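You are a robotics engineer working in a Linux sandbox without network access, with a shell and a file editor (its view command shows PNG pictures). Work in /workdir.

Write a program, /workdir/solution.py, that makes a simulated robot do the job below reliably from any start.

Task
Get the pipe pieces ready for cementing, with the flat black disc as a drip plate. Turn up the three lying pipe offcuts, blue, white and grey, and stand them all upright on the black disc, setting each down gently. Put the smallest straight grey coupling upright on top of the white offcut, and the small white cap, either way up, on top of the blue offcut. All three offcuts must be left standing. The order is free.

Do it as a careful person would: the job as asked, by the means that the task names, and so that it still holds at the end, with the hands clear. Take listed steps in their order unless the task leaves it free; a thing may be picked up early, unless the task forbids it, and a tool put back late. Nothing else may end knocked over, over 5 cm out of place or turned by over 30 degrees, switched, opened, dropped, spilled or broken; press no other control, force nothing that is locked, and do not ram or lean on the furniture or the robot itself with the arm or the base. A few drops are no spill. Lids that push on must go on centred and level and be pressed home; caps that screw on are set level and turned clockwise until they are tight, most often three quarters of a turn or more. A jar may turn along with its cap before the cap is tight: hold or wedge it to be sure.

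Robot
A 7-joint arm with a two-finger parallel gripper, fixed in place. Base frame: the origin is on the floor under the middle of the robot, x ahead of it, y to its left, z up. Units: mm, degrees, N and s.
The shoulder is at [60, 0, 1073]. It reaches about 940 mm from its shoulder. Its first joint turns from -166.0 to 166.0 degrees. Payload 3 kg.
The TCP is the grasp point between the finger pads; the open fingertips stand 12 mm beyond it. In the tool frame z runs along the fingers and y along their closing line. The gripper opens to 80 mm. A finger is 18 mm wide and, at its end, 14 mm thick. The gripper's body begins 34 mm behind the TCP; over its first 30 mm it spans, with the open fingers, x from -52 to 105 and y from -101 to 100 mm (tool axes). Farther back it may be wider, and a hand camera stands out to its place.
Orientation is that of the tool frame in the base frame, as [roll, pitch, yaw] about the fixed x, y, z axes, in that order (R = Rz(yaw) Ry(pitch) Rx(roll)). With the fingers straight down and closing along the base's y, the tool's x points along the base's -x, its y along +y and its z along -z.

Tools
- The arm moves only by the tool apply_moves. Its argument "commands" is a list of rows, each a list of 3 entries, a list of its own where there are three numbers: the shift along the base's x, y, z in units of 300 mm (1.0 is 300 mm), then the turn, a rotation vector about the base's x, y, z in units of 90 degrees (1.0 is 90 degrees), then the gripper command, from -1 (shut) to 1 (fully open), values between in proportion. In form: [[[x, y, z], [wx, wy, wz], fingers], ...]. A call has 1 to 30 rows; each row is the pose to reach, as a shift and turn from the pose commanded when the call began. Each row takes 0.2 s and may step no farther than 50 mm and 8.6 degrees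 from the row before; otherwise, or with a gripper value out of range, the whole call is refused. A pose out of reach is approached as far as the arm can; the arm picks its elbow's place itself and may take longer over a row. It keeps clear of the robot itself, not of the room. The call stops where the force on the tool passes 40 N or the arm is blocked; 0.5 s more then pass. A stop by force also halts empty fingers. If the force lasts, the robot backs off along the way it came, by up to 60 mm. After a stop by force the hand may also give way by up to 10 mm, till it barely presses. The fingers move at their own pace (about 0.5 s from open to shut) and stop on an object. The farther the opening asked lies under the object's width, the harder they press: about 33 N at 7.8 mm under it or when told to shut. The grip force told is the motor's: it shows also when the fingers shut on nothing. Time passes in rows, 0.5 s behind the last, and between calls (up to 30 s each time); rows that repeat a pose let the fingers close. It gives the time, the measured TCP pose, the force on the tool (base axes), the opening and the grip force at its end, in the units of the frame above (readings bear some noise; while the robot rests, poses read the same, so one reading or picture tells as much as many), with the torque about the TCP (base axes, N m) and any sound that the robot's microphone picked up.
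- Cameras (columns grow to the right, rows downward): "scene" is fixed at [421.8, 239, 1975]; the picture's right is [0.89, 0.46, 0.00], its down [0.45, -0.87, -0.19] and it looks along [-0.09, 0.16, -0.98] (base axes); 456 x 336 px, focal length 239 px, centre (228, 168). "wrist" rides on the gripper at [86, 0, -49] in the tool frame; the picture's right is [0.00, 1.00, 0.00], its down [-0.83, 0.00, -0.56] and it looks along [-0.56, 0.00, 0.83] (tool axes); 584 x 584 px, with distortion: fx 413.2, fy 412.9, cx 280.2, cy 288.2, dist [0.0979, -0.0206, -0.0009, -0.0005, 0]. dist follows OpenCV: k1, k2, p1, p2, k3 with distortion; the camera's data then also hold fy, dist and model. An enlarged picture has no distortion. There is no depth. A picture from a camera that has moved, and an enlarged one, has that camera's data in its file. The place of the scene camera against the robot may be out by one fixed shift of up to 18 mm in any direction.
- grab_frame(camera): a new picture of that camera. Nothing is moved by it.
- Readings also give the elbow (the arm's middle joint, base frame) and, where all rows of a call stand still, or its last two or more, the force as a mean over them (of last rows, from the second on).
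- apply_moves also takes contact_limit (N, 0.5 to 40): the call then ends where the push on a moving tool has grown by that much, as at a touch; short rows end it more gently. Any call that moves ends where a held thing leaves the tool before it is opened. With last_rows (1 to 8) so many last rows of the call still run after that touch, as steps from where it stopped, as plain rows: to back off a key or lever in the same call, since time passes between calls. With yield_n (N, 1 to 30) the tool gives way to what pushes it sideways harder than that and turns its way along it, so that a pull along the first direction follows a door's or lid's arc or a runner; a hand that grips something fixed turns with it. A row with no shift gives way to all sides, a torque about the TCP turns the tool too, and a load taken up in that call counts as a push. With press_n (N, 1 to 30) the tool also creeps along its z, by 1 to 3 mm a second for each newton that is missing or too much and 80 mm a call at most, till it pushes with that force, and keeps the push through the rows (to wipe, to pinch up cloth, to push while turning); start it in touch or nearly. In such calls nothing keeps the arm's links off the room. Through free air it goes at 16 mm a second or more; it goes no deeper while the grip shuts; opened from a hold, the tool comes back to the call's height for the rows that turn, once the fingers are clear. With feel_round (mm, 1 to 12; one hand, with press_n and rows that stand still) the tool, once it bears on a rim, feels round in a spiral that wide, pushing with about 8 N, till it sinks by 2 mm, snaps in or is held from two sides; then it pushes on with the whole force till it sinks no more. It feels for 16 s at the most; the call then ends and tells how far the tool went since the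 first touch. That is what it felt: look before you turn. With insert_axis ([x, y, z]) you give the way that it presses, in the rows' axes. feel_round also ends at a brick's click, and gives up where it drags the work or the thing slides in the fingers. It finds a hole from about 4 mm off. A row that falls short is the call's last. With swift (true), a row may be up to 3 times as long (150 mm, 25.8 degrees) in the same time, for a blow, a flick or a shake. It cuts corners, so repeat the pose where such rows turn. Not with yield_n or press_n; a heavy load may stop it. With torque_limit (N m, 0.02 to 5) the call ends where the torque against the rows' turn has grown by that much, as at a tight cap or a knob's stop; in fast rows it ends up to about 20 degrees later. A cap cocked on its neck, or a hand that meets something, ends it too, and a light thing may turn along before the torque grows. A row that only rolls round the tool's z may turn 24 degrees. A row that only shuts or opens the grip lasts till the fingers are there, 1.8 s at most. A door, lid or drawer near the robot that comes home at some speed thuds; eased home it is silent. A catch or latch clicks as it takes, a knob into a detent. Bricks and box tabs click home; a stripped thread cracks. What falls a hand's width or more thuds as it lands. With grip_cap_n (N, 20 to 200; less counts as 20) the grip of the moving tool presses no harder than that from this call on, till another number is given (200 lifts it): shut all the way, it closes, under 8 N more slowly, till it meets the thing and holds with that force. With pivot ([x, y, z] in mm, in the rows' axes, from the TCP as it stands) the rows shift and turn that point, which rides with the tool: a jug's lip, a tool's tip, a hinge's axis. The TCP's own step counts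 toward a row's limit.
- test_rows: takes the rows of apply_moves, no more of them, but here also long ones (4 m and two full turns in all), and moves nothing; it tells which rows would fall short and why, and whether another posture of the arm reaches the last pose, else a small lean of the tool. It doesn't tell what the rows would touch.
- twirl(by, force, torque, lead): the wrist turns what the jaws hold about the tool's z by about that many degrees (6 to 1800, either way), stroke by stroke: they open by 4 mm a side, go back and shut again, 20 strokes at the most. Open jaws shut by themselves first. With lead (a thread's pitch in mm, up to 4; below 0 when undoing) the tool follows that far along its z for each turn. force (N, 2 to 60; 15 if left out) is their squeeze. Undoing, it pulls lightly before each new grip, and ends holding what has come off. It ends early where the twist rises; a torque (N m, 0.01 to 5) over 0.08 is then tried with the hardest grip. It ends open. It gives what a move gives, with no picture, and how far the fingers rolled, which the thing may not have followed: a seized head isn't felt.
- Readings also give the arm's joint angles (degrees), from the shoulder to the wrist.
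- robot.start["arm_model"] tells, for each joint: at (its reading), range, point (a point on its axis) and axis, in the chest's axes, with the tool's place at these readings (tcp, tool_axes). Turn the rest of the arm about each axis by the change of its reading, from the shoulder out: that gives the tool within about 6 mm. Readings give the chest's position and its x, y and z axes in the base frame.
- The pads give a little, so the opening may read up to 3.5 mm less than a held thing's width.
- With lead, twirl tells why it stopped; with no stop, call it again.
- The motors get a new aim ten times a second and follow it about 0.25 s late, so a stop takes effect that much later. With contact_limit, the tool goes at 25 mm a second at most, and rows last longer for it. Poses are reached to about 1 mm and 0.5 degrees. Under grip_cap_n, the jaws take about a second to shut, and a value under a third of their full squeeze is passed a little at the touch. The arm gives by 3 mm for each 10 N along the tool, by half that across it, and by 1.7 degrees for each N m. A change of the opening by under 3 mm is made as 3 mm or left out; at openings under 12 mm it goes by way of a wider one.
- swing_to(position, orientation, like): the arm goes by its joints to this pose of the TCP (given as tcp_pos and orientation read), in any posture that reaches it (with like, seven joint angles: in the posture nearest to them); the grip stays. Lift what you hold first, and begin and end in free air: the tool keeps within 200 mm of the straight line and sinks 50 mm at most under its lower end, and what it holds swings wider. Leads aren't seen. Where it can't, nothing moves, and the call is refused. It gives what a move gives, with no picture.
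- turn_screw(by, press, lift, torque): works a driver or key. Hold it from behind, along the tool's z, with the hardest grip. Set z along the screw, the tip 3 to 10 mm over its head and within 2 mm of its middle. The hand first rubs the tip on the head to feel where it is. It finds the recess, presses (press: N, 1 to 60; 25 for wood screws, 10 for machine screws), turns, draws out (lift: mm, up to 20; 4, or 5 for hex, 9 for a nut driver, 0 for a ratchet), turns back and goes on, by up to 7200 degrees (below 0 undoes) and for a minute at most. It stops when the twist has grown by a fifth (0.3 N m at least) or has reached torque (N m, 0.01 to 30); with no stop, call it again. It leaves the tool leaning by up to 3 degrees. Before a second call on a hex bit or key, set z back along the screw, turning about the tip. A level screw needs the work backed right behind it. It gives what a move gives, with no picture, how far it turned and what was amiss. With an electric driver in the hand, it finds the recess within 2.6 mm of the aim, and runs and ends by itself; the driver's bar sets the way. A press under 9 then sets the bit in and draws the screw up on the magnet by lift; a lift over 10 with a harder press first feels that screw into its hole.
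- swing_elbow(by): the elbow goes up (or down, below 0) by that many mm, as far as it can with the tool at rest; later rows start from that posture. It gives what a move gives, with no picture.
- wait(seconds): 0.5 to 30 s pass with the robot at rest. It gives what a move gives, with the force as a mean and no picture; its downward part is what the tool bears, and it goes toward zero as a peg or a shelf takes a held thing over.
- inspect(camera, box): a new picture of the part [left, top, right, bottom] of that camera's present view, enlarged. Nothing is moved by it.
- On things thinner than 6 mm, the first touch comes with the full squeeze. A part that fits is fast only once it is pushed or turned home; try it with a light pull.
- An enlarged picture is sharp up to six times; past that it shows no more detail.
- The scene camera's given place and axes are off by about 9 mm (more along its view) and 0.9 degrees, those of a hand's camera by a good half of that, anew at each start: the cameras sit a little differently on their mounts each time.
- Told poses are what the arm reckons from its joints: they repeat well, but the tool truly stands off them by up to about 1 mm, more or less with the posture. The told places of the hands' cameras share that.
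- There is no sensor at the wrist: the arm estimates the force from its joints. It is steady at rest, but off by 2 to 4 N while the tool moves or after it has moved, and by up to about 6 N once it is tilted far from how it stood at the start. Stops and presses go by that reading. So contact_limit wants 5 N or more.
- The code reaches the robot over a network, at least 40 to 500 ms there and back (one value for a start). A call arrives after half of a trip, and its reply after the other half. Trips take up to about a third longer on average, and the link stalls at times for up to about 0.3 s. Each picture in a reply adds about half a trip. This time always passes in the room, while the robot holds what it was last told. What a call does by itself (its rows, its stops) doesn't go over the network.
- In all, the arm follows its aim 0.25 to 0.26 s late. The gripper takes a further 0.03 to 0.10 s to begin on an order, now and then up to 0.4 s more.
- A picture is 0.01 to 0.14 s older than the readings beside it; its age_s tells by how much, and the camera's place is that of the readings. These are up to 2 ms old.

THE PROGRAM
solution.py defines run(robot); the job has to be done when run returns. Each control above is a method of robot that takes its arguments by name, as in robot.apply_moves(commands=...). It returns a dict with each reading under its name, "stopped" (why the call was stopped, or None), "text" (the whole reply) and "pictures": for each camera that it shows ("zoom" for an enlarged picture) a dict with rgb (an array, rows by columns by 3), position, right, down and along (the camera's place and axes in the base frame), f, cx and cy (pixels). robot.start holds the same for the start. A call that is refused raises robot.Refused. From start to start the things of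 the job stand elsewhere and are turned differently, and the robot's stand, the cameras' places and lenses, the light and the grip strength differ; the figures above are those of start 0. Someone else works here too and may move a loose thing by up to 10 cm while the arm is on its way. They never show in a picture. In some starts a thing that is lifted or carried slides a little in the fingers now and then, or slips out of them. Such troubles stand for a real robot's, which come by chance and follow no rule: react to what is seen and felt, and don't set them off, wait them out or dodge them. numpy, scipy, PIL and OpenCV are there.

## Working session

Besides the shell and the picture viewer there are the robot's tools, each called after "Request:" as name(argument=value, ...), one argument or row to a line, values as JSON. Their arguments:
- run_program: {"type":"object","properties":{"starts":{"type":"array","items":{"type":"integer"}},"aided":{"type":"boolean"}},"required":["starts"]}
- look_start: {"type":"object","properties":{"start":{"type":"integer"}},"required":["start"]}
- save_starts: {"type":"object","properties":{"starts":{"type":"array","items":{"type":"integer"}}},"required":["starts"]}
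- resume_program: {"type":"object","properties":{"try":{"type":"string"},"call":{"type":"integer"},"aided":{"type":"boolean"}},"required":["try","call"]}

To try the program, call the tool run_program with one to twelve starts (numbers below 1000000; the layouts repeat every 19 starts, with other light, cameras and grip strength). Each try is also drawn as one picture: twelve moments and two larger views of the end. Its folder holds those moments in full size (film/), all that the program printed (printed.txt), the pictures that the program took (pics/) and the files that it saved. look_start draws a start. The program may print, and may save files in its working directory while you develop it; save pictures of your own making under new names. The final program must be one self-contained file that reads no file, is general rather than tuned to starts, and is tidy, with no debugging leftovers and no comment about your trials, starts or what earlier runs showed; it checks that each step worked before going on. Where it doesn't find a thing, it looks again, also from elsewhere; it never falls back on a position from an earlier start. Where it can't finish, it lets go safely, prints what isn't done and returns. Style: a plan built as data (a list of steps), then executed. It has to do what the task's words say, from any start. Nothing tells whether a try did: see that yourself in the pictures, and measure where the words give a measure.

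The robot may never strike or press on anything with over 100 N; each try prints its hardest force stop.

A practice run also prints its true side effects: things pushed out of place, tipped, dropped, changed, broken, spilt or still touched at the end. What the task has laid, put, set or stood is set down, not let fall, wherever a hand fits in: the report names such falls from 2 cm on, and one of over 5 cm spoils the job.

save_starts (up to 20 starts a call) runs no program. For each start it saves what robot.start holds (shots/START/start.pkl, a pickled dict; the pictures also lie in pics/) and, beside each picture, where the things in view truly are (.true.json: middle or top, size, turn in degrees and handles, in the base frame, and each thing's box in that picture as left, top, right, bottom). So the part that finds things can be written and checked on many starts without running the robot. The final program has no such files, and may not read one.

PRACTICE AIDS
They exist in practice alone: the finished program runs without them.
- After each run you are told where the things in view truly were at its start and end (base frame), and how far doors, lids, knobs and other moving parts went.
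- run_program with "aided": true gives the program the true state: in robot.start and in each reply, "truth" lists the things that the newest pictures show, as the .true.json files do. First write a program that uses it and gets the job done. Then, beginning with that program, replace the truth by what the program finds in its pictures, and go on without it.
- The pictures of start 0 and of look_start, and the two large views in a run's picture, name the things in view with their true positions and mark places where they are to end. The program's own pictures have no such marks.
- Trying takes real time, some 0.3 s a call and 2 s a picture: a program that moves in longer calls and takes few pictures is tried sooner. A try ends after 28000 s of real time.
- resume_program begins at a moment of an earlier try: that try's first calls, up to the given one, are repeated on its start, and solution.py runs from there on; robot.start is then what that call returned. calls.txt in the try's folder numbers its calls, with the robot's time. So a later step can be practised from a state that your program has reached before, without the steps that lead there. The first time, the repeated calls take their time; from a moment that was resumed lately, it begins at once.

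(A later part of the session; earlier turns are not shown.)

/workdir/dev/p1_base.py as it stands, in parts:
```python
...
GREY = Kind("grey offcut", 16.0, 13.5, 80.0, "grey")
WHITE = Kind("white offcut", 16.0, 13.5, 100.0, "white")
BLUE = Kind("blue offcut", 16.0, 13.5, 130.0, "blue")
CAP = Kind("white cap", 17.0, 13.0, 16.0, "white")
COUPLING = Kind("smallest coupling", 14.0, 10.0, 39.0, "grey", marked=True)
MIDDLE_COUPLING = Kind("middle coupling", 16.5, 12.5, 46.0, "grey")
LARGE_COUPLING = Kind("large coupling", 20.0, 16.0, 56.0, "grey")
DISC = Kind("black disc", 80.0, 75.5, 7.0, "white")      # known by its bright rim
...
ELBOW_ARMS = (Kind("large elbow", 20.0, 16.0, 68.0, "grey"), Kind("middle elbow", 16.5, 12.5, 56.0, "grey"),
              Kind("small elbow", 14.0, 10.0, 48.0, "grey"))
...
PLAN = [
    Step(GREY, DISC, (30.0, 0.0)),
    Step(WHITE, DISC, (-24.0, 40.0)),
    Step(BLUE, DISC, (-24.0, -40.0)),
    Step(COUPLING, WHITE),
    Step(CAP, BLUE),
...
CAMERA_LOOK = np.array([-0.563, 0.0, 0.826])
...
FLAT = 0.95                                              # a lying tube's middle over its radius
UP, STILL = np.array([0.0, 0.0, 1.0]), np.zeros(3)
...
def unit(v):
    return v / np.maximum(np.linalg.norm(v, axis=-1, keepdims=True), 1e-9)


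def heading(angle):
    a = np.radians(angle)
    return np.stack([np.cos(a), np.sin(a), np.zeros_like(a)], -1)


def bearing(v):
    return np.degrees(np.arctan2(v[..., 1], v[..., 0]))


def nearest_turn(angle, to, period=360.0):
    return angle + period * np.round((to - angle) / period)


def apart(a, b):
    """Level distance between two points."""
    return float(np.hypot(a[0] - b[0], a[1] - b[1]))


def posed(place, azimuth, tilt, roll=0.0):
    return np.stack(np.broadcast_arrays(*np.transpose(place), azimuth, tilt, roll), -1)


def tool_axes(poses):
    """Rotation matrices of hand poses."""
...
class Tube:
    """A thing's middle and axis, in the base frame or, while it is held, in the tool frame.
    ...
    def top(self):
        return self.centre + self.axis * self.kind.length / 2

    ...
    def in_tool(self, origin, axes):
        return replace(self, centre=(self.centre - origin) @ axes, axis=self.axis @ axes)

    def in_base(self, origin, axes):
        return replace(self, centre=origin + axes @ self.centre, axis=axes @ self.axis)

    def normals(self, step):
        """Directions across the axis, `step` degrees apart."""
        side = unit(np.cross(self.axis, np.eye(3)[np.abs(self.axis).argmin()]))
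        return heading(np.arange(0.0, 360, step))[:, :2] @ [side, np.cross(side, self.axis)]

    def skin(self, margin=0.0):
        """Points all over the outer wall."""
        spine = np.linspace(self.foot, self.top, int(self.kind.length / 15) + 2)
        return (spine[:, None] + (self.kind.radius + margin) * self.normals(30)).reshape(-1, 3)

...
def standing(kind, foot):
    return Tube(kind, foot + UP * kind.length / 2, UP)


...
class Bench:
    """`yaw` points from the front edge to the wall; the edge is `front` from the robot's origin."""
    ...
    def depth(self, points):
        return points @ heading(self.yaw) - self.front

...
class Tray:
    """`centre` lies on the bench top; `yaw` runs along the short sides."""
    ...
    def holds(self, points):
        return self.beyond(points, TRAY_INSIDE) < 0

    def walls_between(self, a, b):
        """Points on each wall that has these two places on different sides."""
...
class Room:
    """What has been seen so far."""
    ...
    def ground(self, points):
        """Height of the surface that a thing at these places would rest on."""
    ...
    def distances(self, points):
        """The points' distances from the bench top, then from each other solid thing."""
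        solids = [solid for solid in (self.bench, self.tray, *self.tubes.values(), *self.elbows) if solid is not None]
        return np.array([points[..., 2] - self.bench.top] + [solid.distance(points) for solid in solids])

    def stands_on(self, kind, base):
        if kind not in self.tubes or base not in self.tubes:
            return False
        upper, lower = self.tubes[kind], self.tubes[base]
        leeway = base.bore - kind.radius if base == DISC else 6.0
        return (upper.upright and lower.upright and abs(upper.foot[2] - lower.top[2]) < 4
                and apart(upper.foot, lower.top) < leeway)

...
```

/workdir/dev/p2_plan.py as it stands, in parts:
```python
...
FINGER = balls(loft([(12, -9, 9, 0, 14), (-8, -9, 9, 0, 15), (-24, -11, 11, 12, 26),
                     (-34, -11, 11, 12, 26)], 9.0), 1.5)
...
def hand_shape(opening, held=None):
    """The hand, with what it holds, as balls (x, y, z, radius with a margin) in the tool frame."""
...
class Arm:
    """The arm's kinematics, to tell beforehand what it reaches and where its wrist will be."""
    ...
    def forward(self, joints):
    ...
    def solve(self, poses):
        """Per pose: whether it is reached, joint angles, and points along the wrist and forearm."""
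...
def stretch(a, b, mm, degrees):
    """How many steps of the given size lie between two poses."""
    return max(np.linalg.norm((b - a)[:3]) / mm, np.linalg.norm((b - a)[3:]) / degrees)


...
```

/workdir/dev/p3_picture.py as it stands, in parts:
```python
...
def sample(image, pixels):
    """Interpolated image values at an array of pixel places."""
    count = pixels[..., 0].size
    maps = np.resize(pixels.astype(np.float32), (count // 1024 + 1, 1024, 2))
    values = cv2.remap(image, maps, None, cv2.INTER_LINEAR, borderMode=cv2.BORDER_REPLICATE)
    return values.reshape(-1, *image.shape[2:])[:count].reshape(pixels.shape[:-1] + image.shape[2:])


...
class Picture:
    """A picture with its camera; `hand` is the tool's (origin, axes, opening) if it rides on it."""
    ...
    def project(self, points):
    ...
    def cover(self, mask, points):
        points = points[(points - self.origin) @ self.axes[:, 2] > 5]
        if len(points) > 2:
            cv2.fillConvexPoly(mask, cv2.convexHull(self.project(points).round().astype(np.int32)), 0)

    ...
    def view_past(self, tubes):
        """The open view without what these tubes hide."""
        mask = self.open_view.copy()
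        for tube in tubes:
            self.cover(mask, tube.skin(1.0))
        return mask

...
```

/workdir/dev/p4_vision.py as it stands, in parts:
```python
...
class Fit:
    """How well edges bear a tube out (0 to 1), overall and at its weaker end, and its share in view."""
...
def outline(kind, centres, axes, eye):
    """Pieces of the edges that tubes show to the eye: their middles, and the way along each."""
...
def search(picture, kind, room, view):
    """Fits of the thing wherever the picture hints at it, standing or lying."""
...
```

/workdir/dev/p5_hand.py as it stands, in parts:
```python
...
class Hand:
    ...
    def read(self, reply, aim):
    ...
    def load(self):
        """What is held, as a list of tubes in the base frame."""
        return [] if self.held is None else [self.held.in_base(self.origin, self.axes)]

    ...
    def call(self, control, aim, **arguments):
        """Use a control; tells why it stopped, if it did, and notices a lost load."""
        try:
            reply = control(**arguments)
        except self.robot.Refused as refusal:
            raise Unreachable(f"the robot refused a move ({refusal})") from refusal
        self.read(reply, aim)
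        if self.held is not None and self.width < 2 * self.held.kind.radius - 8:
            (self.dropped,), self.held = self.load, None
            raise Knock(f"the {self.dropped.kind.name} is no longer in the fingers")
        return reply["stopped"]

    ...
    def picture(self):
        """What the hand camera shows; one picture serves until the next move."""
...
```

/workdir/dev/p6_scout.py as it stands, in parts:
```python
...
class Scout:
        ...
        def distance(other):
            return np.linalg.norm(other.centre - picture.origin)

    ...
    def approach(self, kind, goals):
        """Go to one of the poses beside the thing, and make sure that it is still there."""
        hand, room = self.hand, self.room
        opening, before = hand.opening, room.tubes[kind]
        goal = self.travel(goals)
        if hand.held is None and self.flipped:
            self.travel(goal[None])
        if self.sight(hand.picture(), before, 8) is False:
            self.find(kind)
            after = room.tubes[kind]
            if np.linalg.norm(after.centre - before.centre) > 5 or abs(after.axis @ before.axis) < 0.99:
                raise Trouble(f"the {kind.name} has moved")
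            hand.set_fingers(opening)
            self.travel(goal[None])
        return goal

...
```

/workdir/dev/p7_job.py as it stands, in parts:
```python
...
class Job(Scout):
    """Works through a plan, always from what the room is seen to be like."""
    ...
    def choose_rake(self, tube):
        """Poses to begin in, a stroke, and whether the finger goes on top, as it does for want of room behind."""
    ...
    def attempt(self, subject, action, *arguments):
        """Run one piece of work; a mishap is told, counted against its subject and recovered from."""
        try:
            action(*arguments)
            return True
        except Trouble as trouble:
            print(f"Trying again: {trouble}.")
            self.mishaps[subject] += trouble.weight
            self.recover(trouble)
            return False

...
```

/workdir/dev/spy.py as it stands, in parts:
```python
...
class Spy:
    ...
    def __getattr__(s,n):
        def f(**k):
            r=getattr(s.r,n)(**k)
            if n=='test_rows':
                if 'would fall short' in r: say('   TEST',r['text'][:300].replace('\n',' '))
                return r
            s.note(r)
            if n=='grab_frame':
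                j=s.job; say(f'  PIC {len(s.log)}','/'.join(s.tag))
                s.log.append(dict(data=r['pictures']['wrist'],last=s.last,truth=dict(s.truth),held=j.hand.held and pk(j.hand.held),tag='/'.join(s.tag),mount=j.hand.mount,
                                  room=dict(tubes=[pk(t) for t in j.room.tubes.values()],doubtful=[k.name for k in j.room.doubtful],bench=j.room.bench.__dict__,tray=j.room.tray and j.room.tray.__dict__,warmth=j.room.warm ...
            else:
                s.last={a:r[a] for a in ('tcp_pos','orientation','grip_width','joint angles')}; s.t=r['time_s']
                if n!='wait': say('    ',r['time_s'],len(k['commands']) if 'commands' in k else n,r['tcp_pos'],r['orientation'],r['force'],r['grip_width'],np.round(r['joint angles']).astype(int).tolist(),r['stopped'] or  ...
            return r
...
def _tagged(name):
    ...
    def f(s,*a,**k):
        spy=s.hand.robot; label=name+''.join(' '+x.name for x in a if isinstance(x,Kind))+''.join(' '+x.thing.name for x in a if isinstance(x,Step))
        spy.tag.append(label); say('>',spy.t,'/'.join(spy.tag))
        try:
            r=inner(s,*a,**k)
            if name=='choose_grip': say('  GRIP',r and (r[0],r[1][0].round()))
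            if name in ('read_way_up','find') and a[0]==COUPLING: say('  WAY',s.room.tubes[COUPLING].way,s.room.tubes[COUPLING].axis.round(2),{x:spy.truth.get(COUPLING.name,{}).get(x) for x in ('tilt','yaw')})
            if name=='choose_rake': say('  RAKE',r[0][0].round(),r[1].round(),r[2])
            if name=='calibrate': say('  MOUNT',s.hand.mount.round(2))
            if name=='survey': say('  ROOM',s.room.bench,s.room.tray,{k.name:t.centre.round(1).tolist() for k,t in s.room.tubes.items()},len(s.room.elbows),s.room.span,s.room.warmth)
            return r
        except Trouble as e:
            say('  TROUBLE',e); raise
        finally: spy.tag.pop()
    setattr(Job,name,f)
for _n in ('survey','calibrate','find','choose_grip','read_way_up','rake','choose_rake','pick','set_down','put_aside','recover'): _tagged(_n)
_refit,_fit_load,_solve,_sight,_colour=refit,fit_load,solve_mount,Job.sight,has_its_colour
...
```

```bash
cd /workdir; cat dev/t_drift.py dev/t_j5b.py dev/t_cover.py dev/t_tray.py dev/lib.py
```

```text
import pickle
exec(open('dev/p1_base.py').read()); exec(open('dev/p2_plan.py').read())
s=pickle.load(open('shots/12/start.pkl','rb')); arm=Arm(s)
def track(q,path,k=0.0,rest=None):
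    q=np.array(q,float)[None]
    for p in sampled(path,10,2):
        goal=tool_axes(p[None])
        for _ in range(3):
            tcp,tool,points,axes=arm.forward(q)
            tw=Rotation.from_matrix(goal@tool.transpose(0,2,1)).as_rotvec()
            e=np.c_[(p[None,:3]-tcp)/1000,tw][0]
            J=np.concatenate([np.cross(axes,tcp[:,None]-points)/1000,axes],2)[0].T
            Jp=np.linalg.pinv(J)
            dq=Jp@e
            if k: dq+=(np.eye(7)-Jp@J)@(k*np.radians(rest-q[0]))
            q=q+np.degrees(dq)
    return q[0]
P=[np.array(p,float) for p in ([458.2,275,1206.5,0,0],[627.4,-379.2,1191.3,99,-34],[622.1,-99.3,1190.5,106,-34],[624.6,180.8,1190.8,104,-34],[609.2,454.1,1191.9,125.9,-34])]
real=[s['joint angles'],[1.7, 11.5, -32.9, 96.7, -24.6, 54.0, -117.4],[17.2, -5.5, -17.3, 112.5, -37.5, 67.0, -92.9],[36.5, 9.3, -8.8, 92.1, -31.6, 88.1, -72.5],[49.1, 39.1, 0.6, 47.4, -33.9, 100.4, -80.6]]
for i in range(4):
    print(track(real[i],[P[i],P[i+1]]).round(1), real[i+1], arm.solve(P[i+1][None])[1][0].round(1))
g=np.array([425,19+80,1100,-87,-34.])
print(track(real[4],[P[4],g]).round(1), arm.solve(g[None])[1][0].round(1))
import re,sys,glob,numpy as np,pickle
sys.path.insert(0,'/workdir')
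from solution import *
for run in sys.argv[1:]:
    n=int(run.split('start')[1])
    st=pickle.load(open(f'/workdir/shots/{n%19}/start.pkl','rb')); arm=Arm(st)
    L=[];tag=''
    for l in open(f'/workdir/runs/{run}/moves.txt'):
        if l.startswith('>'): tag=l.strip()
        m=re.search(r'\s+([\d.]+) (\S+) (\[.*?\]) (\[.*?\]) \[.*?\] \S+ \[(-?\d+(?:, -?\d+){6})\]',l)
        if m:
            pos,ori,J=np.array(eval(m.group(3))),eval(m.group(4)),np.array([int(x) for x in m.group(5).split(',')])
            R=Rotation.from_euler('xyz',ori,degrees=True).as_matrix()
            az=bearing(R[:,1])-90; az=nearest_turn(az,L[-1][2][3] if L else J[0]-J[6]); tilt=np.degrees(np.arctan2(-R[2,0],-R[2,2]))
            L.append((tag,m.group(2),posed(pos,az,tilt),J))
    P=arm.solve(np.array([x[2] for x in L]))[1]
    dev=np.array([np.abs(x[3]-p)[[0,2,4]].max() for x,p in zip(L,P)])
    print(run,'max dev',np.sort(dev)[::-1][:8].round())
    show=np.convolve(dev>90,np.ones(5),'same')>0
    if '-v' in run or len(sys.argv)<6:
      for x,p,s in zip(L,P,show):
        if s: print('  ',x[0][:40].ljust(40),x[1][:5].ljust(5),x[2][:5].round().astype(int),x[3],p.round().astype(int))
import sys; sys.argv=sys.argv[:1]+sys.argv[1:]
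src=open('/workdir/dev/t_tray.py').read().split("if __name__")[0]; exec(src)
for n in map(int,sys.argv[1:]):
    job,loc=make(n); room=job.room
    c=room.tubes[DISC].top
    for k,off in ((GREY,(30,0)),(WHITE,(-24,40)),(BLUE,(-24,-40))): room.tubes[k]=standing(k,c+off[0]*heading(room.bench.yaw)+off[1]*heading(room.bench.yaw+90))
    print('start',n,'front',round(room.bench.front),'span',np.round(room.span),'disc',round(room.bench.depth(c)),round(room.bench.along(c)))
    for d in np.arange(110.,340,45):
        row=f'{d:4.0f} '
        for a in np.arange(*room.span,80):
            foot=room.bench.point(d,a); free=job.free_around(foot[None]+3*UP,COUPLING)[0]
            if free<45: row+='     .    '; continue
            t=room.tubes[COUPLING]=standing(COUPLING,foot)
            poses=job.planner.viewpoints(t.centre,150.,48.,room.bench.yaw,hand_shape(80))
            eyes=poses[:,:3]+tool_axes(poses)@CAMERA_PLACE
            ns=unit(eyes-t.centre)@t.normals(8).T>0.45; cov=ns.any(0).sum()*8; k=0
            while ns.any():
                g=ns.sum(1); i=ranked(np.where(g>0,np.linspace(0,8,len(g))-g,np.inf))[0]; ns[:,ns[i]]=False; k+=1
            row+=f' {cov:3d}/{k}({min(free,199):3.0f})'[:11].ljust(10)
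        print(row,flush=True)
import pickle,glob,time,sys
for f in sorted(glob.glob('/workdir/dev/p[1-7]_*.py')): exec(open(f).read())
NAMES={(32,100):WHITE,(32,80):GREY,(32,130):BLUE,(34,16):CAP,(28,39):COUPLING,(33,46):MIDDLE_COUPLING,(40,56):LARGE_COUPLING,(150,6):DISC}
import json
class R: pass
def make(n):
    """A job with the true room of a saved start."""
    r=R(); r.start=pickle.load(open(f'shots/{n}/start.pkl','rb')); job=Job(r,PLAN); room=job.room
    T={}
    for t in json.load(open(f'shots/{n}/pics/000_scene.true.json'))['things']:
        k='size' in t and NAMES.get((int(t['size'][0]),int(t['size'][2])))
        if k: T[k]=t
    yaw=T[WHITE]['yaw']+90; w=np.r_[T[WHITE]['centre'][:2],860.]
    room.bench=Bench(yaw,w@heading(yaw)-130+6,doubt=10); room.tray=Tray(w+110*heading(yaw)+330*heading(yaw+90),yaw+3)
    def loc(u,v,z): return room.tray.centre+u*heading(yaw+3)+v*heading(yaw+93)+z*UP
    room.tubes={MIDDLE_COUPLING:standing(MIDDLE_COUPLING,loc(-91,125,4)),LARGE_COUPLING:standing(LARGE_COUPLING,loc(-26,60,4)),COUPLING:standing(COUPLING,loc(-32,133,4))}
    for k in (WHITE,GREY,BLUE): room.tubes[k]=Tube(k,np.array(T[k]['centre']),heading(yaw))
    for k in (CAP,DISC): room.tubes[k]=standing(k,np.r_[T[k]['centre'][:2],860.])
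    places=room.bench.along(np.array([room.tray.centre]+[t.centre for t in room.tubes.values()])); room.span=places.min(),places.max()
    return job,loc
if __name__=='__main__':
    job,loc=make(int(sys.argv[1])); room=job.room
    room.tubes={MIDDLE_COUPLING:standing(MIDDLE_COUPLING,loc(-91,125,4)),LARGE_COUPLING:standing(LARGE_COUPLING,loc(-26,60,4))}
    for v in range(175,20,-15):
        row=''
        for u in range(-125,70,15):
            t=standing(COUPLING,loc(u,v,4))
            if np.hypot(u+32,v-133)>105: row+='     '; continue
            if min(o.distance(t.centre) for k,o in room.tubes.items() if k!=COUPLING)<22: row+='    #'; continue
            room.tubes[COUPLING]=t; ok='    -'
            for g in grips(COUPLING,(8,0,16,-15,-25,25,-35,35,-45)):
                if len(job.ways_to_pick(t,g)): ok=f'{g.lean:4d}'+('  ,.'[int(g.opening<42)+2*int(g.opening<37)] if g.opening!=37 else ','); break
            row+=ok
        print(f'{v:4d}',row,flush=True)
import pickle,glob,time,sys
for f in sorted(glob.glob('/workdir/dev/p[1-4]_*.py')): exec(open(f).read())
KINDS_BY_NAME={k.name:k for k in (GREY,WHITE,BLUE,CAP,COUPLING,MIDDLE_COUPLING,LARGE_COUPLING,DISC)}
def true_tube(kind,t):
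    c=np.array(t['centre'],float)
    if t['tilt']<45 or t['tilt']>135: return Tube(kind,c,UP)
    return Tube(kind,c,heading(np.array(t['yaw']+90.0)))
def load(run):
    L=pickle.load(open(run+'/log.pkl','rb'))
    for l in L:
        ax=Rotation.from_euler('xyz',l['last']['orientation'],degrees=True).as_matrix()
        l['pic']=Picture(l['data'],(np.array(l['last']['tcp_pos']),ax,l['last']['grip_width']))
    return L
def draw(pic,tubes,scale=1):
    im=cv2.resize(pic.data['rgb'][...,::-1].copy(),None,fx=scale,fy=scale,interpolation=cv2.INTER_CUBIC)
    for t in tubes:
        p,w=outline(t.kind,t.centre[None],t.axis[None],pic.origin)
        for a,b in zip(p[0],w[0]):
            if np.linalg.norm(b)>0:
                u,v=((pic.project(np.array([a-.25*b,a+.25*b]))+.5)*scale-.5)
                cv2.line(im,tuple((u*16).astype(int)),tuple((v*16).astype(int)),(0,255,0),1,cv2.LINE_AA,4)
    return im
def sheet(ims,n=4,size=400,name='pics/sheet.png'):
    ims=[cv2.resize(i,(size,size),interpolation=cv2.INTER_AREA) for i in ims]
    while len(ims)%n: ims.append(np.zeros_like(ims[0]))
    cv2.imwrite(name,np.vstack([np.hstack(ims[i:i+n]) for i in range(0,len(ims),n)]))
np.set_printoptions(precision=2,suppress=True,linewidth=170)
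Z=np.zeros(3)
def calibrated(run):
    L=load(run); S=[]
    for l in L:
        if l['tag']!='calib': continue
        p=l['pic']; t=true_tube(CAP,l['truth'][CAP.name])
        f=fit_tube(p,t,[(16*a,Z) for a in np.eye(3)],p.open_view).tube
        S.append((p,(f.centre-p.origin)@p.axes))
    m,c,e=solve_mount(S,868.)
    for l in L: l['pic'].correct(m)
    return L
def truths(l): return {k:true_tube(k,l['truth'][n]) for n,k in KINDS_BY_NAME.items() if n in l['truth']}
```

```bash
cd /workdir; cat > dev/t_track.py <<'EOF'
import re,sys,glob,numpy as np,pickle,time
for f in sorted(glob.glob('/workdir/dev/p[1-2]_*.py')): exec(open(f).read())
def moves(run):
    L=[];tag=''
    for l in open(run+'/moves.txt'):
        if l.startswith('>'): tag=l.strip()
        m=re.search(r'\s+([\d.]+) (\S+) (\[.*?\]) (\[.*?\]) \[.*?\] \S+ \[(-?\d+(?:, -?\d+){6})\]',l)
        if m:
            pos,ori,J=np.array(eval(m.group(3))),eval(m.group(4)),np.array([int(x) for x in m.group(5).split(',')],float)
            R=Rotation.from_euler('xyz',ori,degrees=True).as_matrix()
            az=bearing(R[:,1])-90; az=nearest_turn(az,L[-1][2][3] if L else J[0]-J[6]); tilt=np.degrees(np.arctan2(-R[2,0],-R[2,2]))
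            L.append((tag,m.group(2),posed(pos,az,tilt,np.degrees(np.arcsin(R[2,1]))),J,'out of reach' in l))
    return L
def alldata():
    D=[]
    for run in sorted(glob.glob('/workdir/runs/0*')):
        if not glob.glob(run+'/moves.txt') or int(run.split('/')[-1][:3])<11: continue
        n=int(run.split('start')[1]); 
        try: st=pickle.load(open(f'/workdir/shots/{n%19}/start.pkl','rb'))
        except Exception: continue
        L=moves(run)
        for a,b in zip(L,L[1:]):
            if b[1].isdigit() and stretch(a[2],b[2],30,8)>1: D.append((run[-12:],b[0],a[2],b[2],a[3],b[3],b[4]))
    return D
arm=Arm(pickle.load(open('/workdir/shots/2/start.pkl','rb')))
def track(q,A,B,lever=1000,damp=1e-4,k=0,steps=30,rest=None,W=np.ones(7)):
    q=q.copy(); low6=np.abs(q[:,5])
    t0=arm.forward(q); off=t0[0]-A[:,:3]
    for s in np.linspace(0,1,steps+1)[1:]:
        p=A+s*(B-A); goal=tool_axes(p)
        for _ in range(2):
            tcp,tool,points,axes=arm.forward(q)
            tw=Rotation.from_matrix(goal@tool.transpose(0,2,1)).as_rotvec()
            e=np.c_[(p[:,:3]+off-tcp)/lever,tw][...,None]
            J=np.concatenate([np.cross(axes,tcp[:,None]-points)/lever,axes],2)*W[:,None]
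            pull=(k*np.radians(rest-q)/W)[...,None] if k else np.zeros((len(q),7,1))
            g=J.transpose(0,2,1)@J+damp*np.eye(6)
            dq=(pull+J@np.linalg.solve(g,e-J.transpose(0,2,1)@pull))[...,0]*W
            q=np.clip(q+np.clip(np.degrees(dq),-30,30),arm.range[:,0],arm.range[:,1])
        low6=np.minimum(low6,np.abs(q[:,5]))
    return q,low6
if __name__=='__main__':
    np.set_printoptions(precision=1,suppress=True,linewidth=200)
    D=alldata(); print(len(D),arm.range.T)
    A,B,Q,T=(np.array([d[i] for d in D]) for i in (2,3,4,5))
    for kw in (dict(),dict(damp=1e-3),dict(lever=300)):
        q,l6=track(Q,A,B,**kw); e=np.abs(q-T).max(1)
        print(kw,np.percentile(e,[50,75,90,95,99]),(e>30).sum(), 'near straight',(l6<10).sum(), np.percentile(e[l6<10],[50,75,90]))
    q,l6=track(Q,A,B); e=np.abs(q-T).max(1)
    for i in np.argsort(-e)[:25]: print(D[i][0],D[i][1][:30].ljust(30),Q[i],'->',T[i],'sim',q[i].round(),l6[i].round(),D[i][6])
EOF
python dev/t_track.py
```

```text
3450 [[-164.  -99. -164.    6. -164.  -33. -209.]
 [ 164.   99.  164.  174.  164.  179.  119.]]
{} [ 1.2  1.7  2.6  3.6 10.5] 6 near straight 536 [1.5 2.4 4. ]
{'damp': 0.001} [ 1.2  1.7  2.6  3.6 11.9] 8 near straight 536 [1.5 2.4 3.9]
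{'lever': 300} [ 1.2  1.7  2.7  3.7 11.4] 6 near straight 537 [1.5 2.4 4. ]
/019_start11 > 159.1 find black disc        [   1.   19.   17.  115. -133.   -5.  -59.] -> [ -77.   24.  104.  130.  -48.   28. -147.] sim [  67.   20.  -54.   95. -150.  -33.  -24.] 5.0 False
s/011_start1 > 305.3 set_down black disc    [ 14.  66.  21.  25. -39. 130. -30.] -> [ 37.  16.   3. 127.  12. -10. -11.] sim [ 77.  99.   7.   6. -62. 140. -62.] 130.0 False
/020_start14 > 135.9 find white offcut      [  -8.   18.   31.  105. -152.    3.  -38.] -> [   2.    5.   17.  118.  -46.   -7. -138.] sim [  59.   15.  -49.   94. -122.  -21.  -52.] 0.0 False
/019_start10 > 382.5 find white cap         [  18.   12.    2.  123.    1.  -17. -182.] -> [  82.  -29.  -38.  149.  -31.   50. -128.] sim [ 162.   44. -121.  146.   41.   56. -180.] 0.0 False
s/015_start1 > 337.6 find smallest coupling [ 88.  52.   6.  45. -35. 100. -61.] -> [ 82.  38. -14.  48.   5. 100. -32.] sim [ 75.  60.   0.   7.  -4. 119. -30.] 100.0 False
/020_start13 > 249.2 pick blue offcut       [ 23.  34. -28.  66. -10. 106. -49.] -> [-18.  21.  -3.  73.  36. 134.  42.] sim [  7.  25. -37.  71.  43. 141.  35.] 106.0 False
033_start389 > 298.7 find white cap         [  7.  46. -20.  61.  50.  90.  66.] -> [  7.  47.   2.  32.   8. 101.  92.] sim [ 18.  46. -28.  37.  30. 101.  85.] 89.0 False
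s/019_start9 > 271.8 set_down black disc    [-148.  -42.  149.   70.   -1.   97.  -42.] -> [-140.  -35.  132.   91.   42.   66.  -91.] sim [-161.  -27.  161.   92.   25.   60.  -82.] 60.0 False
020_start202 > 202.4 find smallest coupling [-32.  12.  10. 134.  36. -10. -32.] -> [ 70.  19. -42.  98.  22.  75.  48.] sim [ 88.  32. -68.  95.  37.  81.  39.] 1.0 False
/012_start12 > 92.7 set_down black disc     [-15.  23. -16. 102.   8.  56. -74.] -> [ -48.   70.   30.   26.   14.  105. -110.] sim [ -42.   65.    5.   32.   37.  105. -115.] 56.0 False
/019_start10 > 371.3 find smallest coupling [ -12.   21.   28.  115.  -29.    9. -161.] -> [   4.    2.    7.  134.  -20.  -19. -164.] sim [  28.    1.  -15.  135.  -16.  -19. -167.] 0.0 False
033_start381 > 244.5 set_down black disc    [ -20.   30.   21.  112. -103.  -26. -118.] -> [  44.   31.  -30.   91. -164.  -32.    2.] sim [  57.   36.  -51.   93. -141.  -33.  -16.] 19.0 True
s/019_start9 > 151.2 set_down black disc    [-141.  -40.  150.   88.   44.   17.  -28.] -> [-134.  -40.  146.  101.   80.   11.  -60.] sim [-149.  -35.  164.  103.   58.    2.  -47.] 2.0 False
s/012_start2 > 656.9 find white cap         [ -15.   11.   -7.  129.  -35.  -10. -149.] -> [ -63.    0.   48.  134.   18.   -2. -197.] sim [ -84.    0.   69.  134.   16.   -2. -196.] 2.0 False
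s/011_start1 > 0 survey                     [42. 18. 29. 82.  1. 84. 84.] -> [ 76.  54.  33.  21. -20. 116.  39.] sim [ 67.  44.  37.  42. -18. 107.  41.] 83.0 False
033_start381 > 330.0 find smallest coupling [  96.   37.  -57.   81. -152.  -31.    3.] -> [ 152.   30. -106.  119. -144.  -25.   -8.] sim [ 155.   24. -103.  117. -164.  -22.   11.] 22.0 False
033_start395 > 80.5 pick grey offcut        [ -38.   -4.    8.  135.  -42.   26. -113.] -> [ -63.   27.   10.  122.  -88.  -32. -137.] sim [ -44.   27.  -10.  122.  -83.  -33. -137.] 1.0 False
033_start381 > 330.0 find smallest coupling [  55.   17.  -47.  104. -151.  -33.  -25.] -> [  99.   40.  -64.   82. -141.  -32.   -4.] sim [  94.   34.  -52.   81. -159.  -30.    8.] 27.0 False
/012_start12 > 106.1 set_down black disc    [ -48.   70.   30.   26.   14.  105. -110.] -> [ -51.   69.   30.   36.   14.   97. -114.] sim [ -46.   78.   28.   18.   14.  105. -112.] 104.0 False
s/012_start2 > 775.2 find smallest coupling [ -30.   15.   14.  124.  -39.   -3. -148.] -> [  15.   -5.  -26.  142.    0.  -20. -182.] sim [  32.   -6.  -40.  142.   11.  -20. -193.] 3.0 False
s/011_start3 > 0 survey                     [42. 12. 30. 89.  4. 78. 98.] -> [ 83.  50.  15.  27.  -2. 105.  84.] sim [ 75.  47.  32.  37. -13. 101.  88.] 78.0 False
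s/019_start9 > 271.8 set_down black disc    [-154.  -28.  151.   92.   30.   61.  -85.] -> [-164.  -64.  124.   55.   98.  114. -119.] sim [-164.  -58.  140.   55.   84.  108. -119.] 61.0 False
/019_start10 > 413.5 set_down blue offcut   [ -28.   13.   37.  132.   16.   -7. -204.] -> [  12.   28.    1.  105.   -4.    2. -176.] sim [  18.   28.   -4.  105.   11.    2. -188.] 0.0 False
s/019_start9 > 103.4 pick grey offcut/find  [-134.  -41.  153.   84.   -3.  103.  -27.] -> [-122.  -31.  138.   85.    2.  100.  -33.] sim [-132.  -27.  152.   86.   -4.  100.  -29.] 100.0 False
033_start381 > 628.1 pick blue offcut       [  42.  -10.  -24.  136.  -32.   17. -144.] -> [ 47.  16. -38. 129. -93.  -7. -80.] sim [ 49.  14. -39. 132. -80.  -7. -94.] 0.0 False
```

```bash
cd /workdir
python - <<'EOF'
import json,pickle,numpy as np
for n in (2,0,1):
    T=json.load(open(f'/workdir/shots/{n}/pics/000_scene.true.json'))['things']
    print(n,[(t['name'],t['centre'],t.get('yaw'),t.get('size')) for t in T if 'elbow' in t['name'] or 'tray' in t['name']])
s=pickle.load(open('/workdir/shots/2/start.pkl','rb')); print({k:(v if k!='rgb' else v.shape) for k,v in s['pictures']['wrist'].items()})
L=pickle.load(open('/workdir/runs/033_start395/log.pkl','rb')); print(L[12]['room']['bench'],L[12]['room']['tray'])
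EOF
grep ROOM runs/033_start395/moves.txt; grep -h swing_elbow -B1 runs/033_start39*/moves.txt | cut -c1-140 | head -30
```

```text
2 []
0 []
1 []
{'position': array([ 351.4, -204.7, 1298.2]), 'right': array([-9.0e-04,  1.0e+00,  1.8e-03]), 'down': array([ 8.268e-01, -3.000e-04,  5.624e-01]), 'along': array([ 0.5624,  0.002 , -0.8268]), 'f': 413.2, 'cx': 280.2, 'cy': 288.2, 'fy': 412.9, 'dist': array([ 0.0979, -0.0206, -0.0009, -0.0005,  0.    ]), 'model': 'radial', 'age_s': 0.023, 'rgb': (584, 584, 3)}
{'yaw': np.float64(0.4000000000000057), 'front': np.float64(436.0), 'top': 860.0, 'doubt': 10.0} {'centre': array([669.65020212, 170.82634393, 860.        ]), 'yaw': np.float64(2.833573003478369), 'doubt': 0.0}
  ROOM Bench(yaw=np.float64(0.4000000000000057), front=np.float64(436.0), top=860.0, doubt=10.0) Tray(centre=array([669.65020212, 170.82634393, 860.        ]), yaw=np.float64(2.833573003478369), doubt=0.0) {'blue offcut': [544.2, -498.1, 875.2], 'white offcut': [559.6, -158.6, 875.2], 'black disc': [815.7, -452.3, 863.5], 'smallest coupling': [629.1, 301.7, 883.5], 'middle coupling': [573.2, 291.4, 887.0], 'large coupling': [640.4, 229.9, 892.0], 'grey offcut': [568.6, -328.2, 875.2], 'white cap': [650.0, -326.6, 868.0]} 6 (np.float64(-501.88387319216355), np.float64(297.3135468396986)) 0.64369464
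     48.2 16 [361.0, 267.4, 1000.2] [-180.0, 14.0, -30.9] [1.1, 0.2, 1.0] 79.9 [82, -24, -45, 148, -4, 54, -106]  
     49.4 swing_elbow [360.8, 267.6, 1000.6] [-180.0, 14.0, -31.0] [1.3, -0.4, 0.4] 79.9 [73, -21, -36, 148, 2, 54, -110]  [('out of reach, 
--
     120.5 15 [748.0, 76.0, 1020.3] [-179.8, -9.9, 136.3] [0.7, -0.3, -0.4] 45.4 [31, 38, -37, 77, 29, 81, 35]  
     121.6 swing_elbow [748.1, 75.9, 1020.5] [-179.8, -9.9, 136.3] [2.3, -0.7, 0.5] 45.4 [28, 37, -33, 77, 26, 80, 36]  [('out of reach, app
--
     364.6 14 [374.8, 288.2, 1040.5] [-179.9, -10.2, 14.2] [-1.2, -0.5, 0.5] 79.9 [11, -27, 32, 150, 14, 45, -161]  
     365.8 swing_elbow [375.6, 288.1, 1040.6] [-179.9, -10.2, 14.3] [0.0, 0.8, 0.1] 79.9 [20, -25, 24, 150, 7, 44, -156]  [('out of reach, a
--
     373.4 15 [367.8, 286.6, 1023.5] [-180.0, -19.6, -63.3] [0.0, -0.5, 0.6] 47.9 [-4, -23, 52, 142, 0, 59, -72]  
     374.9 swing_elbow [367.8, 286.5, 1023.4] [-179.9, -19.6, -63.2] [0.4, 0.6, 1.7] 47.9 [24, -16, 24, 142, -14, 61, -62]  [('out of reach,
--
     407.7 19 [757.1, 129.6, 1046.3] [-179.9, -38.1, 13.8] [-0.2, 1.8, -0.5] 33.0 [-26, 22, 36, 113, -31, 13, -162]  
     408.9 swing_elbow [757.3, 129.8, 1045.8] [-179.9, -38.0, 13.8] [0.5, 0.9, 1.0] 33.0 [-15, 19, 25, 114, -18, 11, -171]  [('out of reach,
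--
     16.7 13 [15.3, 712.1, 1179.6] [180.0, -9.8, 175.9] [-0.6, -0.6, 0.1] 80.0 [66, 38, 43, 57, -16, 90, 106]  
     17.8 swing_elbow [15.3, 712.7, 1179.9] [180.0, -9.8, 175.9] [0.6, -1.3, 1.1] 80.0 [70, 36, 35, 57, -10, 90, 103]  [('out of reach, appr
--
     78.5 11 [483.1, 186.6, 997.4] [-179.9, -41.1, -79.4] [0.1, -0.6, 2.5] 46.1 [-2, 2, 40, 130, -39, 75, -43]  
     79.4 swing_elbow [483.0, 186.6, 997.5] [-179.9, -41.1, -79.3] [0.2, -0.6, 2.7] 46.1 [-2, 2, 40, 130, -39, 75, -44]  [('out of reach, ap
--
     97.3 16 [600.8, 219.0, 958.2] [-179.7, -3.0, -92.5] [0.8, -1.1, 1.1] 31.6 [-16, 18, 40, 117, -19, 52, -52]  
     98.6 swing_elbow [601.2, 218.7, 958.0] [-179.9, -3.0, -92.4] [0.1, -0.1, 1.5] 31.6 [1, 15, 22, 117, -11, 50, -58]  [('out of reach, app
     102.4 16 [690.4, 253.5, 977.3] [-179.7, 42.0, -49.2] [1.7, -2.0, 0.7] 31.6 [-11, 46, 34, 75, 14, 82, -117]  
     103.5 swing_elbow [691.0, 252.8, 977.5] [-179.8, 42.0, -49.2] [-0.1, -0.7, -0.1] 31.6 [-4, 44, 23, 74, 22, 84, -121]  [('out of reach, 
--
     127.7 11 [515.4, 304.3, 1084.8] [179.8, -62.0, -33.8] [0.5, 0.8, 0.4] 44.7 [19, -1, 31, 128, -70, 69, -58]  
     128.6 swing_elbow [515.0, 304.5, 1085.1] [179.9, -62.0, -33.9] [0.2, 1.1, 0.6] 44.7 [19, -1, 31, 128, -70, 69, -58]  [('out of reach, a
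--
     142.3 11 [359.8, 305.9, 1052.7] [179.9, -40.8, -83.6] [1.9, -0.5, 1.0] 45.5 [21, 0, 36, 122, -24, 92, -33]  
```

```bash
cd /workdir; cat > dev/fake.py <<'EOF'
"""Offline stand-in: tracked kinematics, ideal vision, my own random moves and drops. python dev/fake.py first count [-v]"""
import pickle,glob,time,sys,json,io,contextlib,os,traceback
os.environ['OMP_NUM_THREADS']='1'; os.environ['OPENBLAS_NUM_THREADS']='1'
SRC=os.environ.get('SRC','/workdir/dev')
for f in sorted(glob.glob(SRC+'/p[1-7]_*.py')): exec(open(f).read())
cv2.setNumThreads(1)
NAMES={(32,100):WHITE,(32,80):GREY,(32,130):BLUE,(34,16):CAP,(28,39):COUPLING,(33,46):MIDDLE_COUPLING,(40,56):LARGE_COUPLING,(150,6):DISC}
V='-v' in sys.argv
_L=pickle.load(open('/workdir/runs/033_start395/log.pkl','rb'))[12]['room']
def true_room(n):
    T={}
    for t in json.load(open(f'/workdir/shots/{n}/pics/000_scene.true.json'))['things']:
        k='size' in t and NAMES.get((int(t['size'][0]),int(t['size'][2])))
        if k: T[k]=t
    yaw=T[WHITE]['yaw']+90; w=np.r_[T[WHITE]['centre'][:2],860.]
    room=Room(Bench(yaw,w@heading(yaw)-124)); room.tray=Tray(w+110*heading(yaw)+330*heading(yaw+90),yaw+3)
    def loc(u,v,z): return room.tray.centre+u*heading(yaw+3)+v*heading(yaw+93)+z*UP
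    room.tubes={MIDDLE_COUPLING:standing(MIDDLE_COUPLING,loc(-91,125,4)),LARGE_COUPLING:standing(LARGE_COUPLING,loc(-26,60,4)),COUPLING:replace(standing(COUPLING,loc(-32,133,4)),way=1)}
    for k in (WHITE,GREY,BLUE): room.tubes[k]=Tube(k,np.array(T[k]['centre']),heading(yaw+90 if False else T[k]['yaw']+90))
    for k in (CAP,DISC): room.tubes[k]=standing(k,np.r_[T[k]['centre'][:2],860.])
    for k,(u,v) in zip(ELBOW_ARMS,((55,-85),(70,15),(-40,-60))):
        room.elbows+=[Tube(k,loc(u,v,4+k.radius)+(k.length/2-k.radius)*heading(yaw+a),heading(yaw+a)) for a in (0,90)]
    return room
class Refused(Exception): pass
class Fake:
    Refused=Refused
    def __init__(s,seed):
        s.rng=np.random.default_rng(seed); n=seed%19
        m=[k for k in list(range(19))+list(range(100,140)) if k%19==n]; m=m[s.rng.integers(len(m))]
        s.start=pickle.load(open(f'/workdir/shots/{m}/start.pkl','rb')); s.room=true_room(n); s.arm=Arm(s.start)
        s.q=np.array(s.start['joint angles'],float); s.width=80.; s.held=None; s.calls=0; s.ev=[]; s.tests=0; s.minj6=99; s.hits=set()
        s.movee=s.rng.choice([COUPLING,COUPLING,CAP,BLUE,WHITE,GREY,DISC]) if s.rng.random()<0.7 else None
        s.slip=0.02*(s.rng.random()<0.5); s.label=s.rng.uniform(0,360); s.swings=0
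    def fk(s,q=None):
        t,R,p,a=s.arm.forward((s.q if q is None else q)[None]); return t[0],R[0],p[0],a[0]
    def step(s,q,pos,R,pull=None):
        tcp,tool,points,axes=s.fk(q); e=np.r_[(pos-tcp)/600,Rotation.from_matrix(R@tool.T).as_rotvec()]
        J=np.c_[np.cross(axes,tcp-points)/600,axes].T; free=np.ones(7); lo,hi=s.arm.range.T
        for _ in range(2):
            Jf=J*free; P=Jf.T@np.linalg.inv(Jf@Jf.T+2e-4*np.eye(6)); dq=P@e
            if pull is not None: dq=dq+pull-P@(J@pull)
            n=q+np.degrees(dq); out=(n<lo)|(n>hi)
            if not out.any(): break
            free[out]=0
        d=np.degrees(dq); return np.clip(q+d/max(1,np.abs(d).max()/15),lo,hi),np.abs(e).max()
    def reach(s,q,pos,R):
        for i in range(14):
            q,e=s.step(q,pos,R)
            if e<0.008 and i: return q,True
        return q,False
    def reply(s,stopped=None):
        t,R,_,_=s.fk(); s.calls+=1
        if V: print('    ',t.round(),s.job.hand.pose[3:].round() if hasattr(s,'job') else '',s.q.round().astype(int),round(s.width),stopped or '')
        return {'tcp_pos':t,'orientation':Rotation.from_matrix(R).as_euler('xyz',degrees=True),'grip_width':s.width,'joint angles':s.q.copy(),'stopped':stopped}
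    def poses(s,commands):
        t,R,_,_=s.fk(); return [(t+300*np.array(r[0]),Rotation.from_rotvec(90*np.array(r[1]),degrees=True).as_matrix()@R) for r in commands]
    def test_rows(s,commands):
        s.tests+=1; q=s.q.copy(); p0,R0=s.fk()[:2]
        for p,R in s.poses(commands):
            w=Rotation.from_matrix(R@R0.T).as_rotvec(); n=int(max(np.linalg.norm(p-p0)/50,np.linalg.norm(w)/.15))+1
            for a in np.arange(1,n+1)/n:
                q,ok=s.reach(q,p0+a*(p-p0),Rotation.from_rotvec(a*w).as_matrix()@R0)
                if not ok: return {'would fall short':1}
            p0,R0=p,R
        return {}
    def lowest(s,tube): return tube.skin()[:,2].min()+(1-FLAT)*tube.kind.radius*(not tube.upright)
    def support(s,tube):
        z=float(s.room.ground(tube.centre))
        return max([z]+[o.top[2] for k,o in s.room.tubes.items() if k!=DISC and o.upright and apart(o.top,tube.foot)<8])
    def apply_moves(s,commands,contact_limit=None):
        opening=(commands[-1][2]+1)*40
        for p,R in s.poses(commands):
            s.q,ok=s.reach(s.q,p,R); s.minj6=min(s.minj6,s.q[5])
            t,R,pts,ax=s.fk()
            if not ok: break
            links=np.array([pts[5],pts[5]+60*ax[5],pts[5]-60*ax[5],pts[5]-110*ax[4],pts[5]-220*ax[4],pts[3]])
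            if s.room.distances(links).min()<50: s.hits.add('link')
            if not contact_limit:
                sh=hand_shape(s.width); d=s.room.distances(t+sh[:,:3]@R.T)
                if d.min()<-2: s.hits.add('hand')
            if contact_limit and s.held:
                h=s.held.in_base(t,R)
                if s.lowest(h)<s.support(h): return s.reply('touch')
            if contact_limit and not s.held and opening==80 and getattr(s,'raking',None):
                if (t+FINGER[:,:3]@R.T)[:,2].min()<0: pass
            if s.held and not contact_limit and s.slip and s.rng.random()<s.slip/4: s.drop(); return s.reply('lost')
            if s.movee in s.room.tubes and not s.held and np.linalg.norm(s.room.tubes[s.movee].centre-t)<130 and s.calls>25: s.move()
        t,R,_,_=s.fk()
        if opening<1 and not s.held:
            s.width=0.
            for k,tube in s.room.tubes.items():
                if k!=DISC and tube.distance(t)<3:
                    s.held=tube.in_tool(t,R); s.width=2*k.radius; del s.room.tubes[k]; break
        elif opening>=1:
            s.width=opening
            if s.held:
                h=s.held.in_base(t,R); s.held=None; z=s.support(h)
                if s.lowest(h)-z>20: s.hits.add('fall')
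                s.room.tubes[h.kind]=replace(standing(h.kind,np.r_[h.centre[:2],z]),way=int(h.way*np.sign(h.axis[2]))) if h.upright else replace(h,centre=np.r_[h.centre[:2],z+FLAT*h.kind.radius],axis=heading(bearing(h.axis)))
        return s.reply()
    def free(s,t):
        r=s.room; sk=t.skin(3.); sk=sk[sk[:,2]>=t.centre[2]]
        if r.bench.depth(t.centre)<t.kind.radius+15 or r.bench.depth(t.centre)>520 or r.tray.distance(sk).min()<0: return False
        return all(o.distance(sk).min()>0 and t.distance(o.skin()).min()>0 and not (DISC in (o.kind,t.kind) and apart(o.centre,t.centre)<95+min(t.kind.length,o.kind.length)) for o in list(r.tubes.values())+r.elbows if o.kind!=t.kind)
    def move(s):
        k,s.movee=s.movee,None; t=s.room.tubes[k]
        if any(s.room.stands_on(a,k) or s.room.stands_on(k,a) for a in s.room.tubes): return
        tcp,R,_,_=s.fk(); hand=tcp+hand_shape(s.width)[:,:3]@R.T
        for _ in range(30):
            n=replace(t,centre=t.centre+s.rng.uniform(40,100)*heading(s.rng.uniform(0,360)))
            if s.free(n) and s.room.tray.holds(n.centre)==s.room.tray.holds(t.centre) and n.distance(hand).min()>5:
                s.room.tubes[k]=n; s.ev.append('moved '+k.name); V and print('MOVED',k.name,n.centre.round()); return
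    def drop(s):
        t,R,_,_=s.fk(); h=s.held.in_base(t,R); k=h.kind
        for i in range(300):
            c=h.centre+s.rng.normal(size=3)*(25+i); c[2]=s.room.ground(c)
            n=replace(standing(k,c),way=h.way*s.rng.choice((1,-1))) if k==CAP or (k==COUPLING and s.rng.random()<.4) else Tube(k,c+FLAT*k.radius*UP,heading(s.rng.uniform(0,360)),abs(h.way))
            if s.free(n) and n.distance(t+hand_shape(0.)[:,:3]@R.T).min()>0: break
        s.room.tubes[k]=n; s.held=None; s.width=0.; s.slip*=.5; s.ev.append('slip '+k.name); V and print('SLIP',k.name,n.centre.round(),n.axis.round(1))
    def swing_elbow(s,by):
        p,R,_,_=s.fk()
        for _ in range(40):
            tcp,_,pts,ax=s.fk(); J=np.c_[np.cross(ax,tcp-pts)/600,ax].T; n=np.linalg.svd(J)[2][-1]
            g=np.cross(ax[:3],pts[3]-pts[:3])[:,2]@n[:3]
            if abs(g)<45: break
            q,ok=s.reach(np.clip(s.q+2*np.sign(g)*n,*s.arm.range.T),p,R)
            if not ok: break
            s.q=q
        return s.reply()
    def swing_to(s,position,orientation,like):
        if s.held: raise Refused('load')
        q,ok=s.reach(np.array(like),np.array(position),Rotation.from_euler('xyz',orientation,degrees=True).as_matrix())
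        if not ok: raise Refused('no posture')
        s.q=q; s.swings+=1; return s.reply()
    def wait(s,seconds): return s.reply()
    def grab_frame(s,camera):
        t,R,_,_=s.fk(); d=dict(s.start['pictures']['wrist']); d.update(right=R[:,1],along=R@CAMERA_LOOK,down=np.cross(R@CAMERA_LOOK,R[:,1])); s.ev_pics=getattr(s,'ev_pics',0)+1
        return {'pictures':{'wrist':d}}
def share(picture,t,view):
    p,w=outline(t.kind,t.centre[None],t.axis[None],picture.origin); _,wt,seen=(np.ones(1),np.sqrt(np.linalg.norm(picture.project(p+.1*w)-picture.project(p),axis=-1)),sample(view,picture.project(p)))
    return float((wt*seen).sum()/wt.sum())
def seen_as(t,guess=None):
    if t.upright: return replace(t,axis=UP,way=guess.way if guess is not None else 0)
    f=1 if guess is None or guess.axis@t.axis>0 else -1
    return replace(t,axis=f*t.axis,way=guess.way if guess is not None else 0)
def refit(picture,tube,reach,view):
    t=F.room.tubes.get(tube.kind)
    if t is not None and np.abs(t.centre-tube.centre).max()<reach+3 and abs(t.axis@tube.axis)>.97: return Fit(seen_as(t,tube),.8,.8,share(picture,t,view))
    return Fit(tube,.1,.1,share(picture,tube,view))
def candidates(pictures,kinds,room,hiding=()):
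    out=[]
    for p in pictures:
        for k in kinds:
            t=F.room.tubes.get(k)
            if t is not None and np.linalg.norm(t.centre-p.origin)<650:
                view=p.view_past(hiding)
                for wall in F.room.tray.walls_between(p.origin,t.centre): p.cover(view,wall)
                out.append(Fit(seen_as(t),.8,.8,share(p,t,view)))
    return [f for f in out if f.good]
has_its_colour=lambda *a:True
find_bench=lambda *a:F.room.bench
find_tray=lambda *a:F.room.tray
find_elbows=lambda *a:list(F.room.elbows)
fit_tube=lambda p,t,*a:Fit(t,.8,.8,1.)
solve_mount=lambda s,h:(np.zeros(6),F.room.tubes[CAP].centre,0.)
fit_load=lambda p,h:Fit(h,.8,.8,1.)
def print_side(picture,tube,view):
    t=F.room.tubes[COUPLING]; n=t.normals(1)[int(F.label)]
    return int(t.way*np.sign(t.axis@tube.axis)) if unit(picture.origin-t.centre)@n>.45 else 0
Picture.tones=property(lambda s:np.zeros((584,584,2),np.float32))
_rake=Job.rake
def rake(s,kind):
    t=s.room.tubes[kind]; _,stroke,top=s.choose_rake(t); F.ev.append('rake'); _rake(s,kind)
    F.room.tubes[kind]=replace(F.room.tubes[kind],centre=F.room.tubes[kind].centre+(stroke-3*unit(stroke))*(.3 if top else 1))
Job.rake=rake
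def _tag(name):
    inner=getattr(Job,name)
    def f(s,*a,**k):
        print('>',name,*[getattr(x,'name',None) or x.thing.name for x in a if isinstance(x,(Kind,Step))]); r=inner(s,*a,**k)
        if name=='choose_grip': print('  GRIP',r and (r[0],r[1][0].round()))
        return r
    setattr(Job,name,f)
if V:
    for _n in ('survey','find','choose_grip','read_way_up','rake','pick','set_down','put_aside','recover'): _tag(_n)
_init=Job.__init__
def keep(s,*a): _init(s,*a); F.job=s
Job.__init__=keep
def one(seed):
    global F
    F=Fake(seed); t0=time.process_time(); out=io.StringIO()
    with contextlib.redirect_stdout(sys.stdout if V else out): run(F)
    r=F.room; ok=all(r.stands_on(s.thing,s.base) for s in PLAN) and r.tubes[COUPLING].way==1
    tr=Counter(l.replace('Trying again: ','')[:60] for l in out.getvalue().splitlines() if 'no longer' not in l and 'has moved' not in l)
    print(seed,'OK  ' if ok else 'FAIL',f'calls {F.calls} tests {F.tests} swings {F.swings} minj6 {F.minj6:.0f} cpu {time.process_time()-t0:.0f}',sorted(F.hits),F.ev,dict(tr),flush=True)
if __name__=='__main__':
    a,n=int(sys.argv[1]),int(sys.argv[2])
    for seed in range(a,a+n): one(seed)
EOF
timeout 560 python dev/fake.py 0 6
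```

```text
0 OK   calls 203 tests 39 swings 0 minj6 -8 cpu 14 [] ['slip grey offcut', 'moved white offcut', 'slip white cap'] {}
1 OK   calls 158 tests 44 swings 1 minj6 -18 cpu 26 [] [] {}
2 OK   calls 180 tests 31 swings 1 minj6 -1 cpu 21 [] ['moved smallest coupling'] {}
3 OK   calls 165 tests 31 swings 0 minj6 4 cpu 17 ['hand'] ['moved smallest coupling', 'rake'] {}
4 OK   calls 147 tests 25 swings 0 minj6 -3 cpu 8 [] [] {}
5 OK   calls 152 tests 25 swings 0 minj6 -3 cpu 8 [] [] {}
```

```bash
cd /workdir; mkdir -p /tmp/base; cp dev/p[1-7]_*.py /tmp/base/; cat > dev/fsum.py <<'EOF'
import sys,re,ast,collections,numpy as np
L=[l for f in sys.argv[1:] for l in open(f) if re.match(r'\d+ (OK|FAIL)',l)]
g=lambda k:np.array([float(re.search(k+r' (-?\d+)',l).group(1)) for l in L])
print(len(L),'fail',sum('FAIL' in l for l in L),'calls',g('calls').mean().round(),'tests',g('tests').mean().round(),'swings',(g('swings')>0).sum(),'cpu',g('cpu').mean().round(1),g('cpu').max(),'j6<0',(g('minj6')<0).sum(),'link',sum("'link'" in l for l in L),'hand',sum("'hand'" in l and 'rake' not in l for l in L),'fall',sum("'fall'" in l for l in L))
C=collections.Counter()
for l in L:
    for k in ast.literal_eval(l[l.index('{'):]): C[re.sub(r'the (smallest coupling|\w+ offcut|white cap|black disc)','X',k)]+=1
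print(dict(C))
for l in L:
    if 'FAIL' in l: print(l[:330].rstrip())
EOF
(SRC=/tmp/base python dev/fake.py 0 100 > /tmp/b0.txt 2>&1 &  SRC=/tmp/base python dev/fake.py 100 100 > /tmp/b1.txt 2>&1; wait); python dev/fsum.py /tmp/b0.txt /tmp/b1.txt
```

```text
Still running in the background as job /tmp/bash_jobs.1000/18824bfd6b64 (pid 7305).
```

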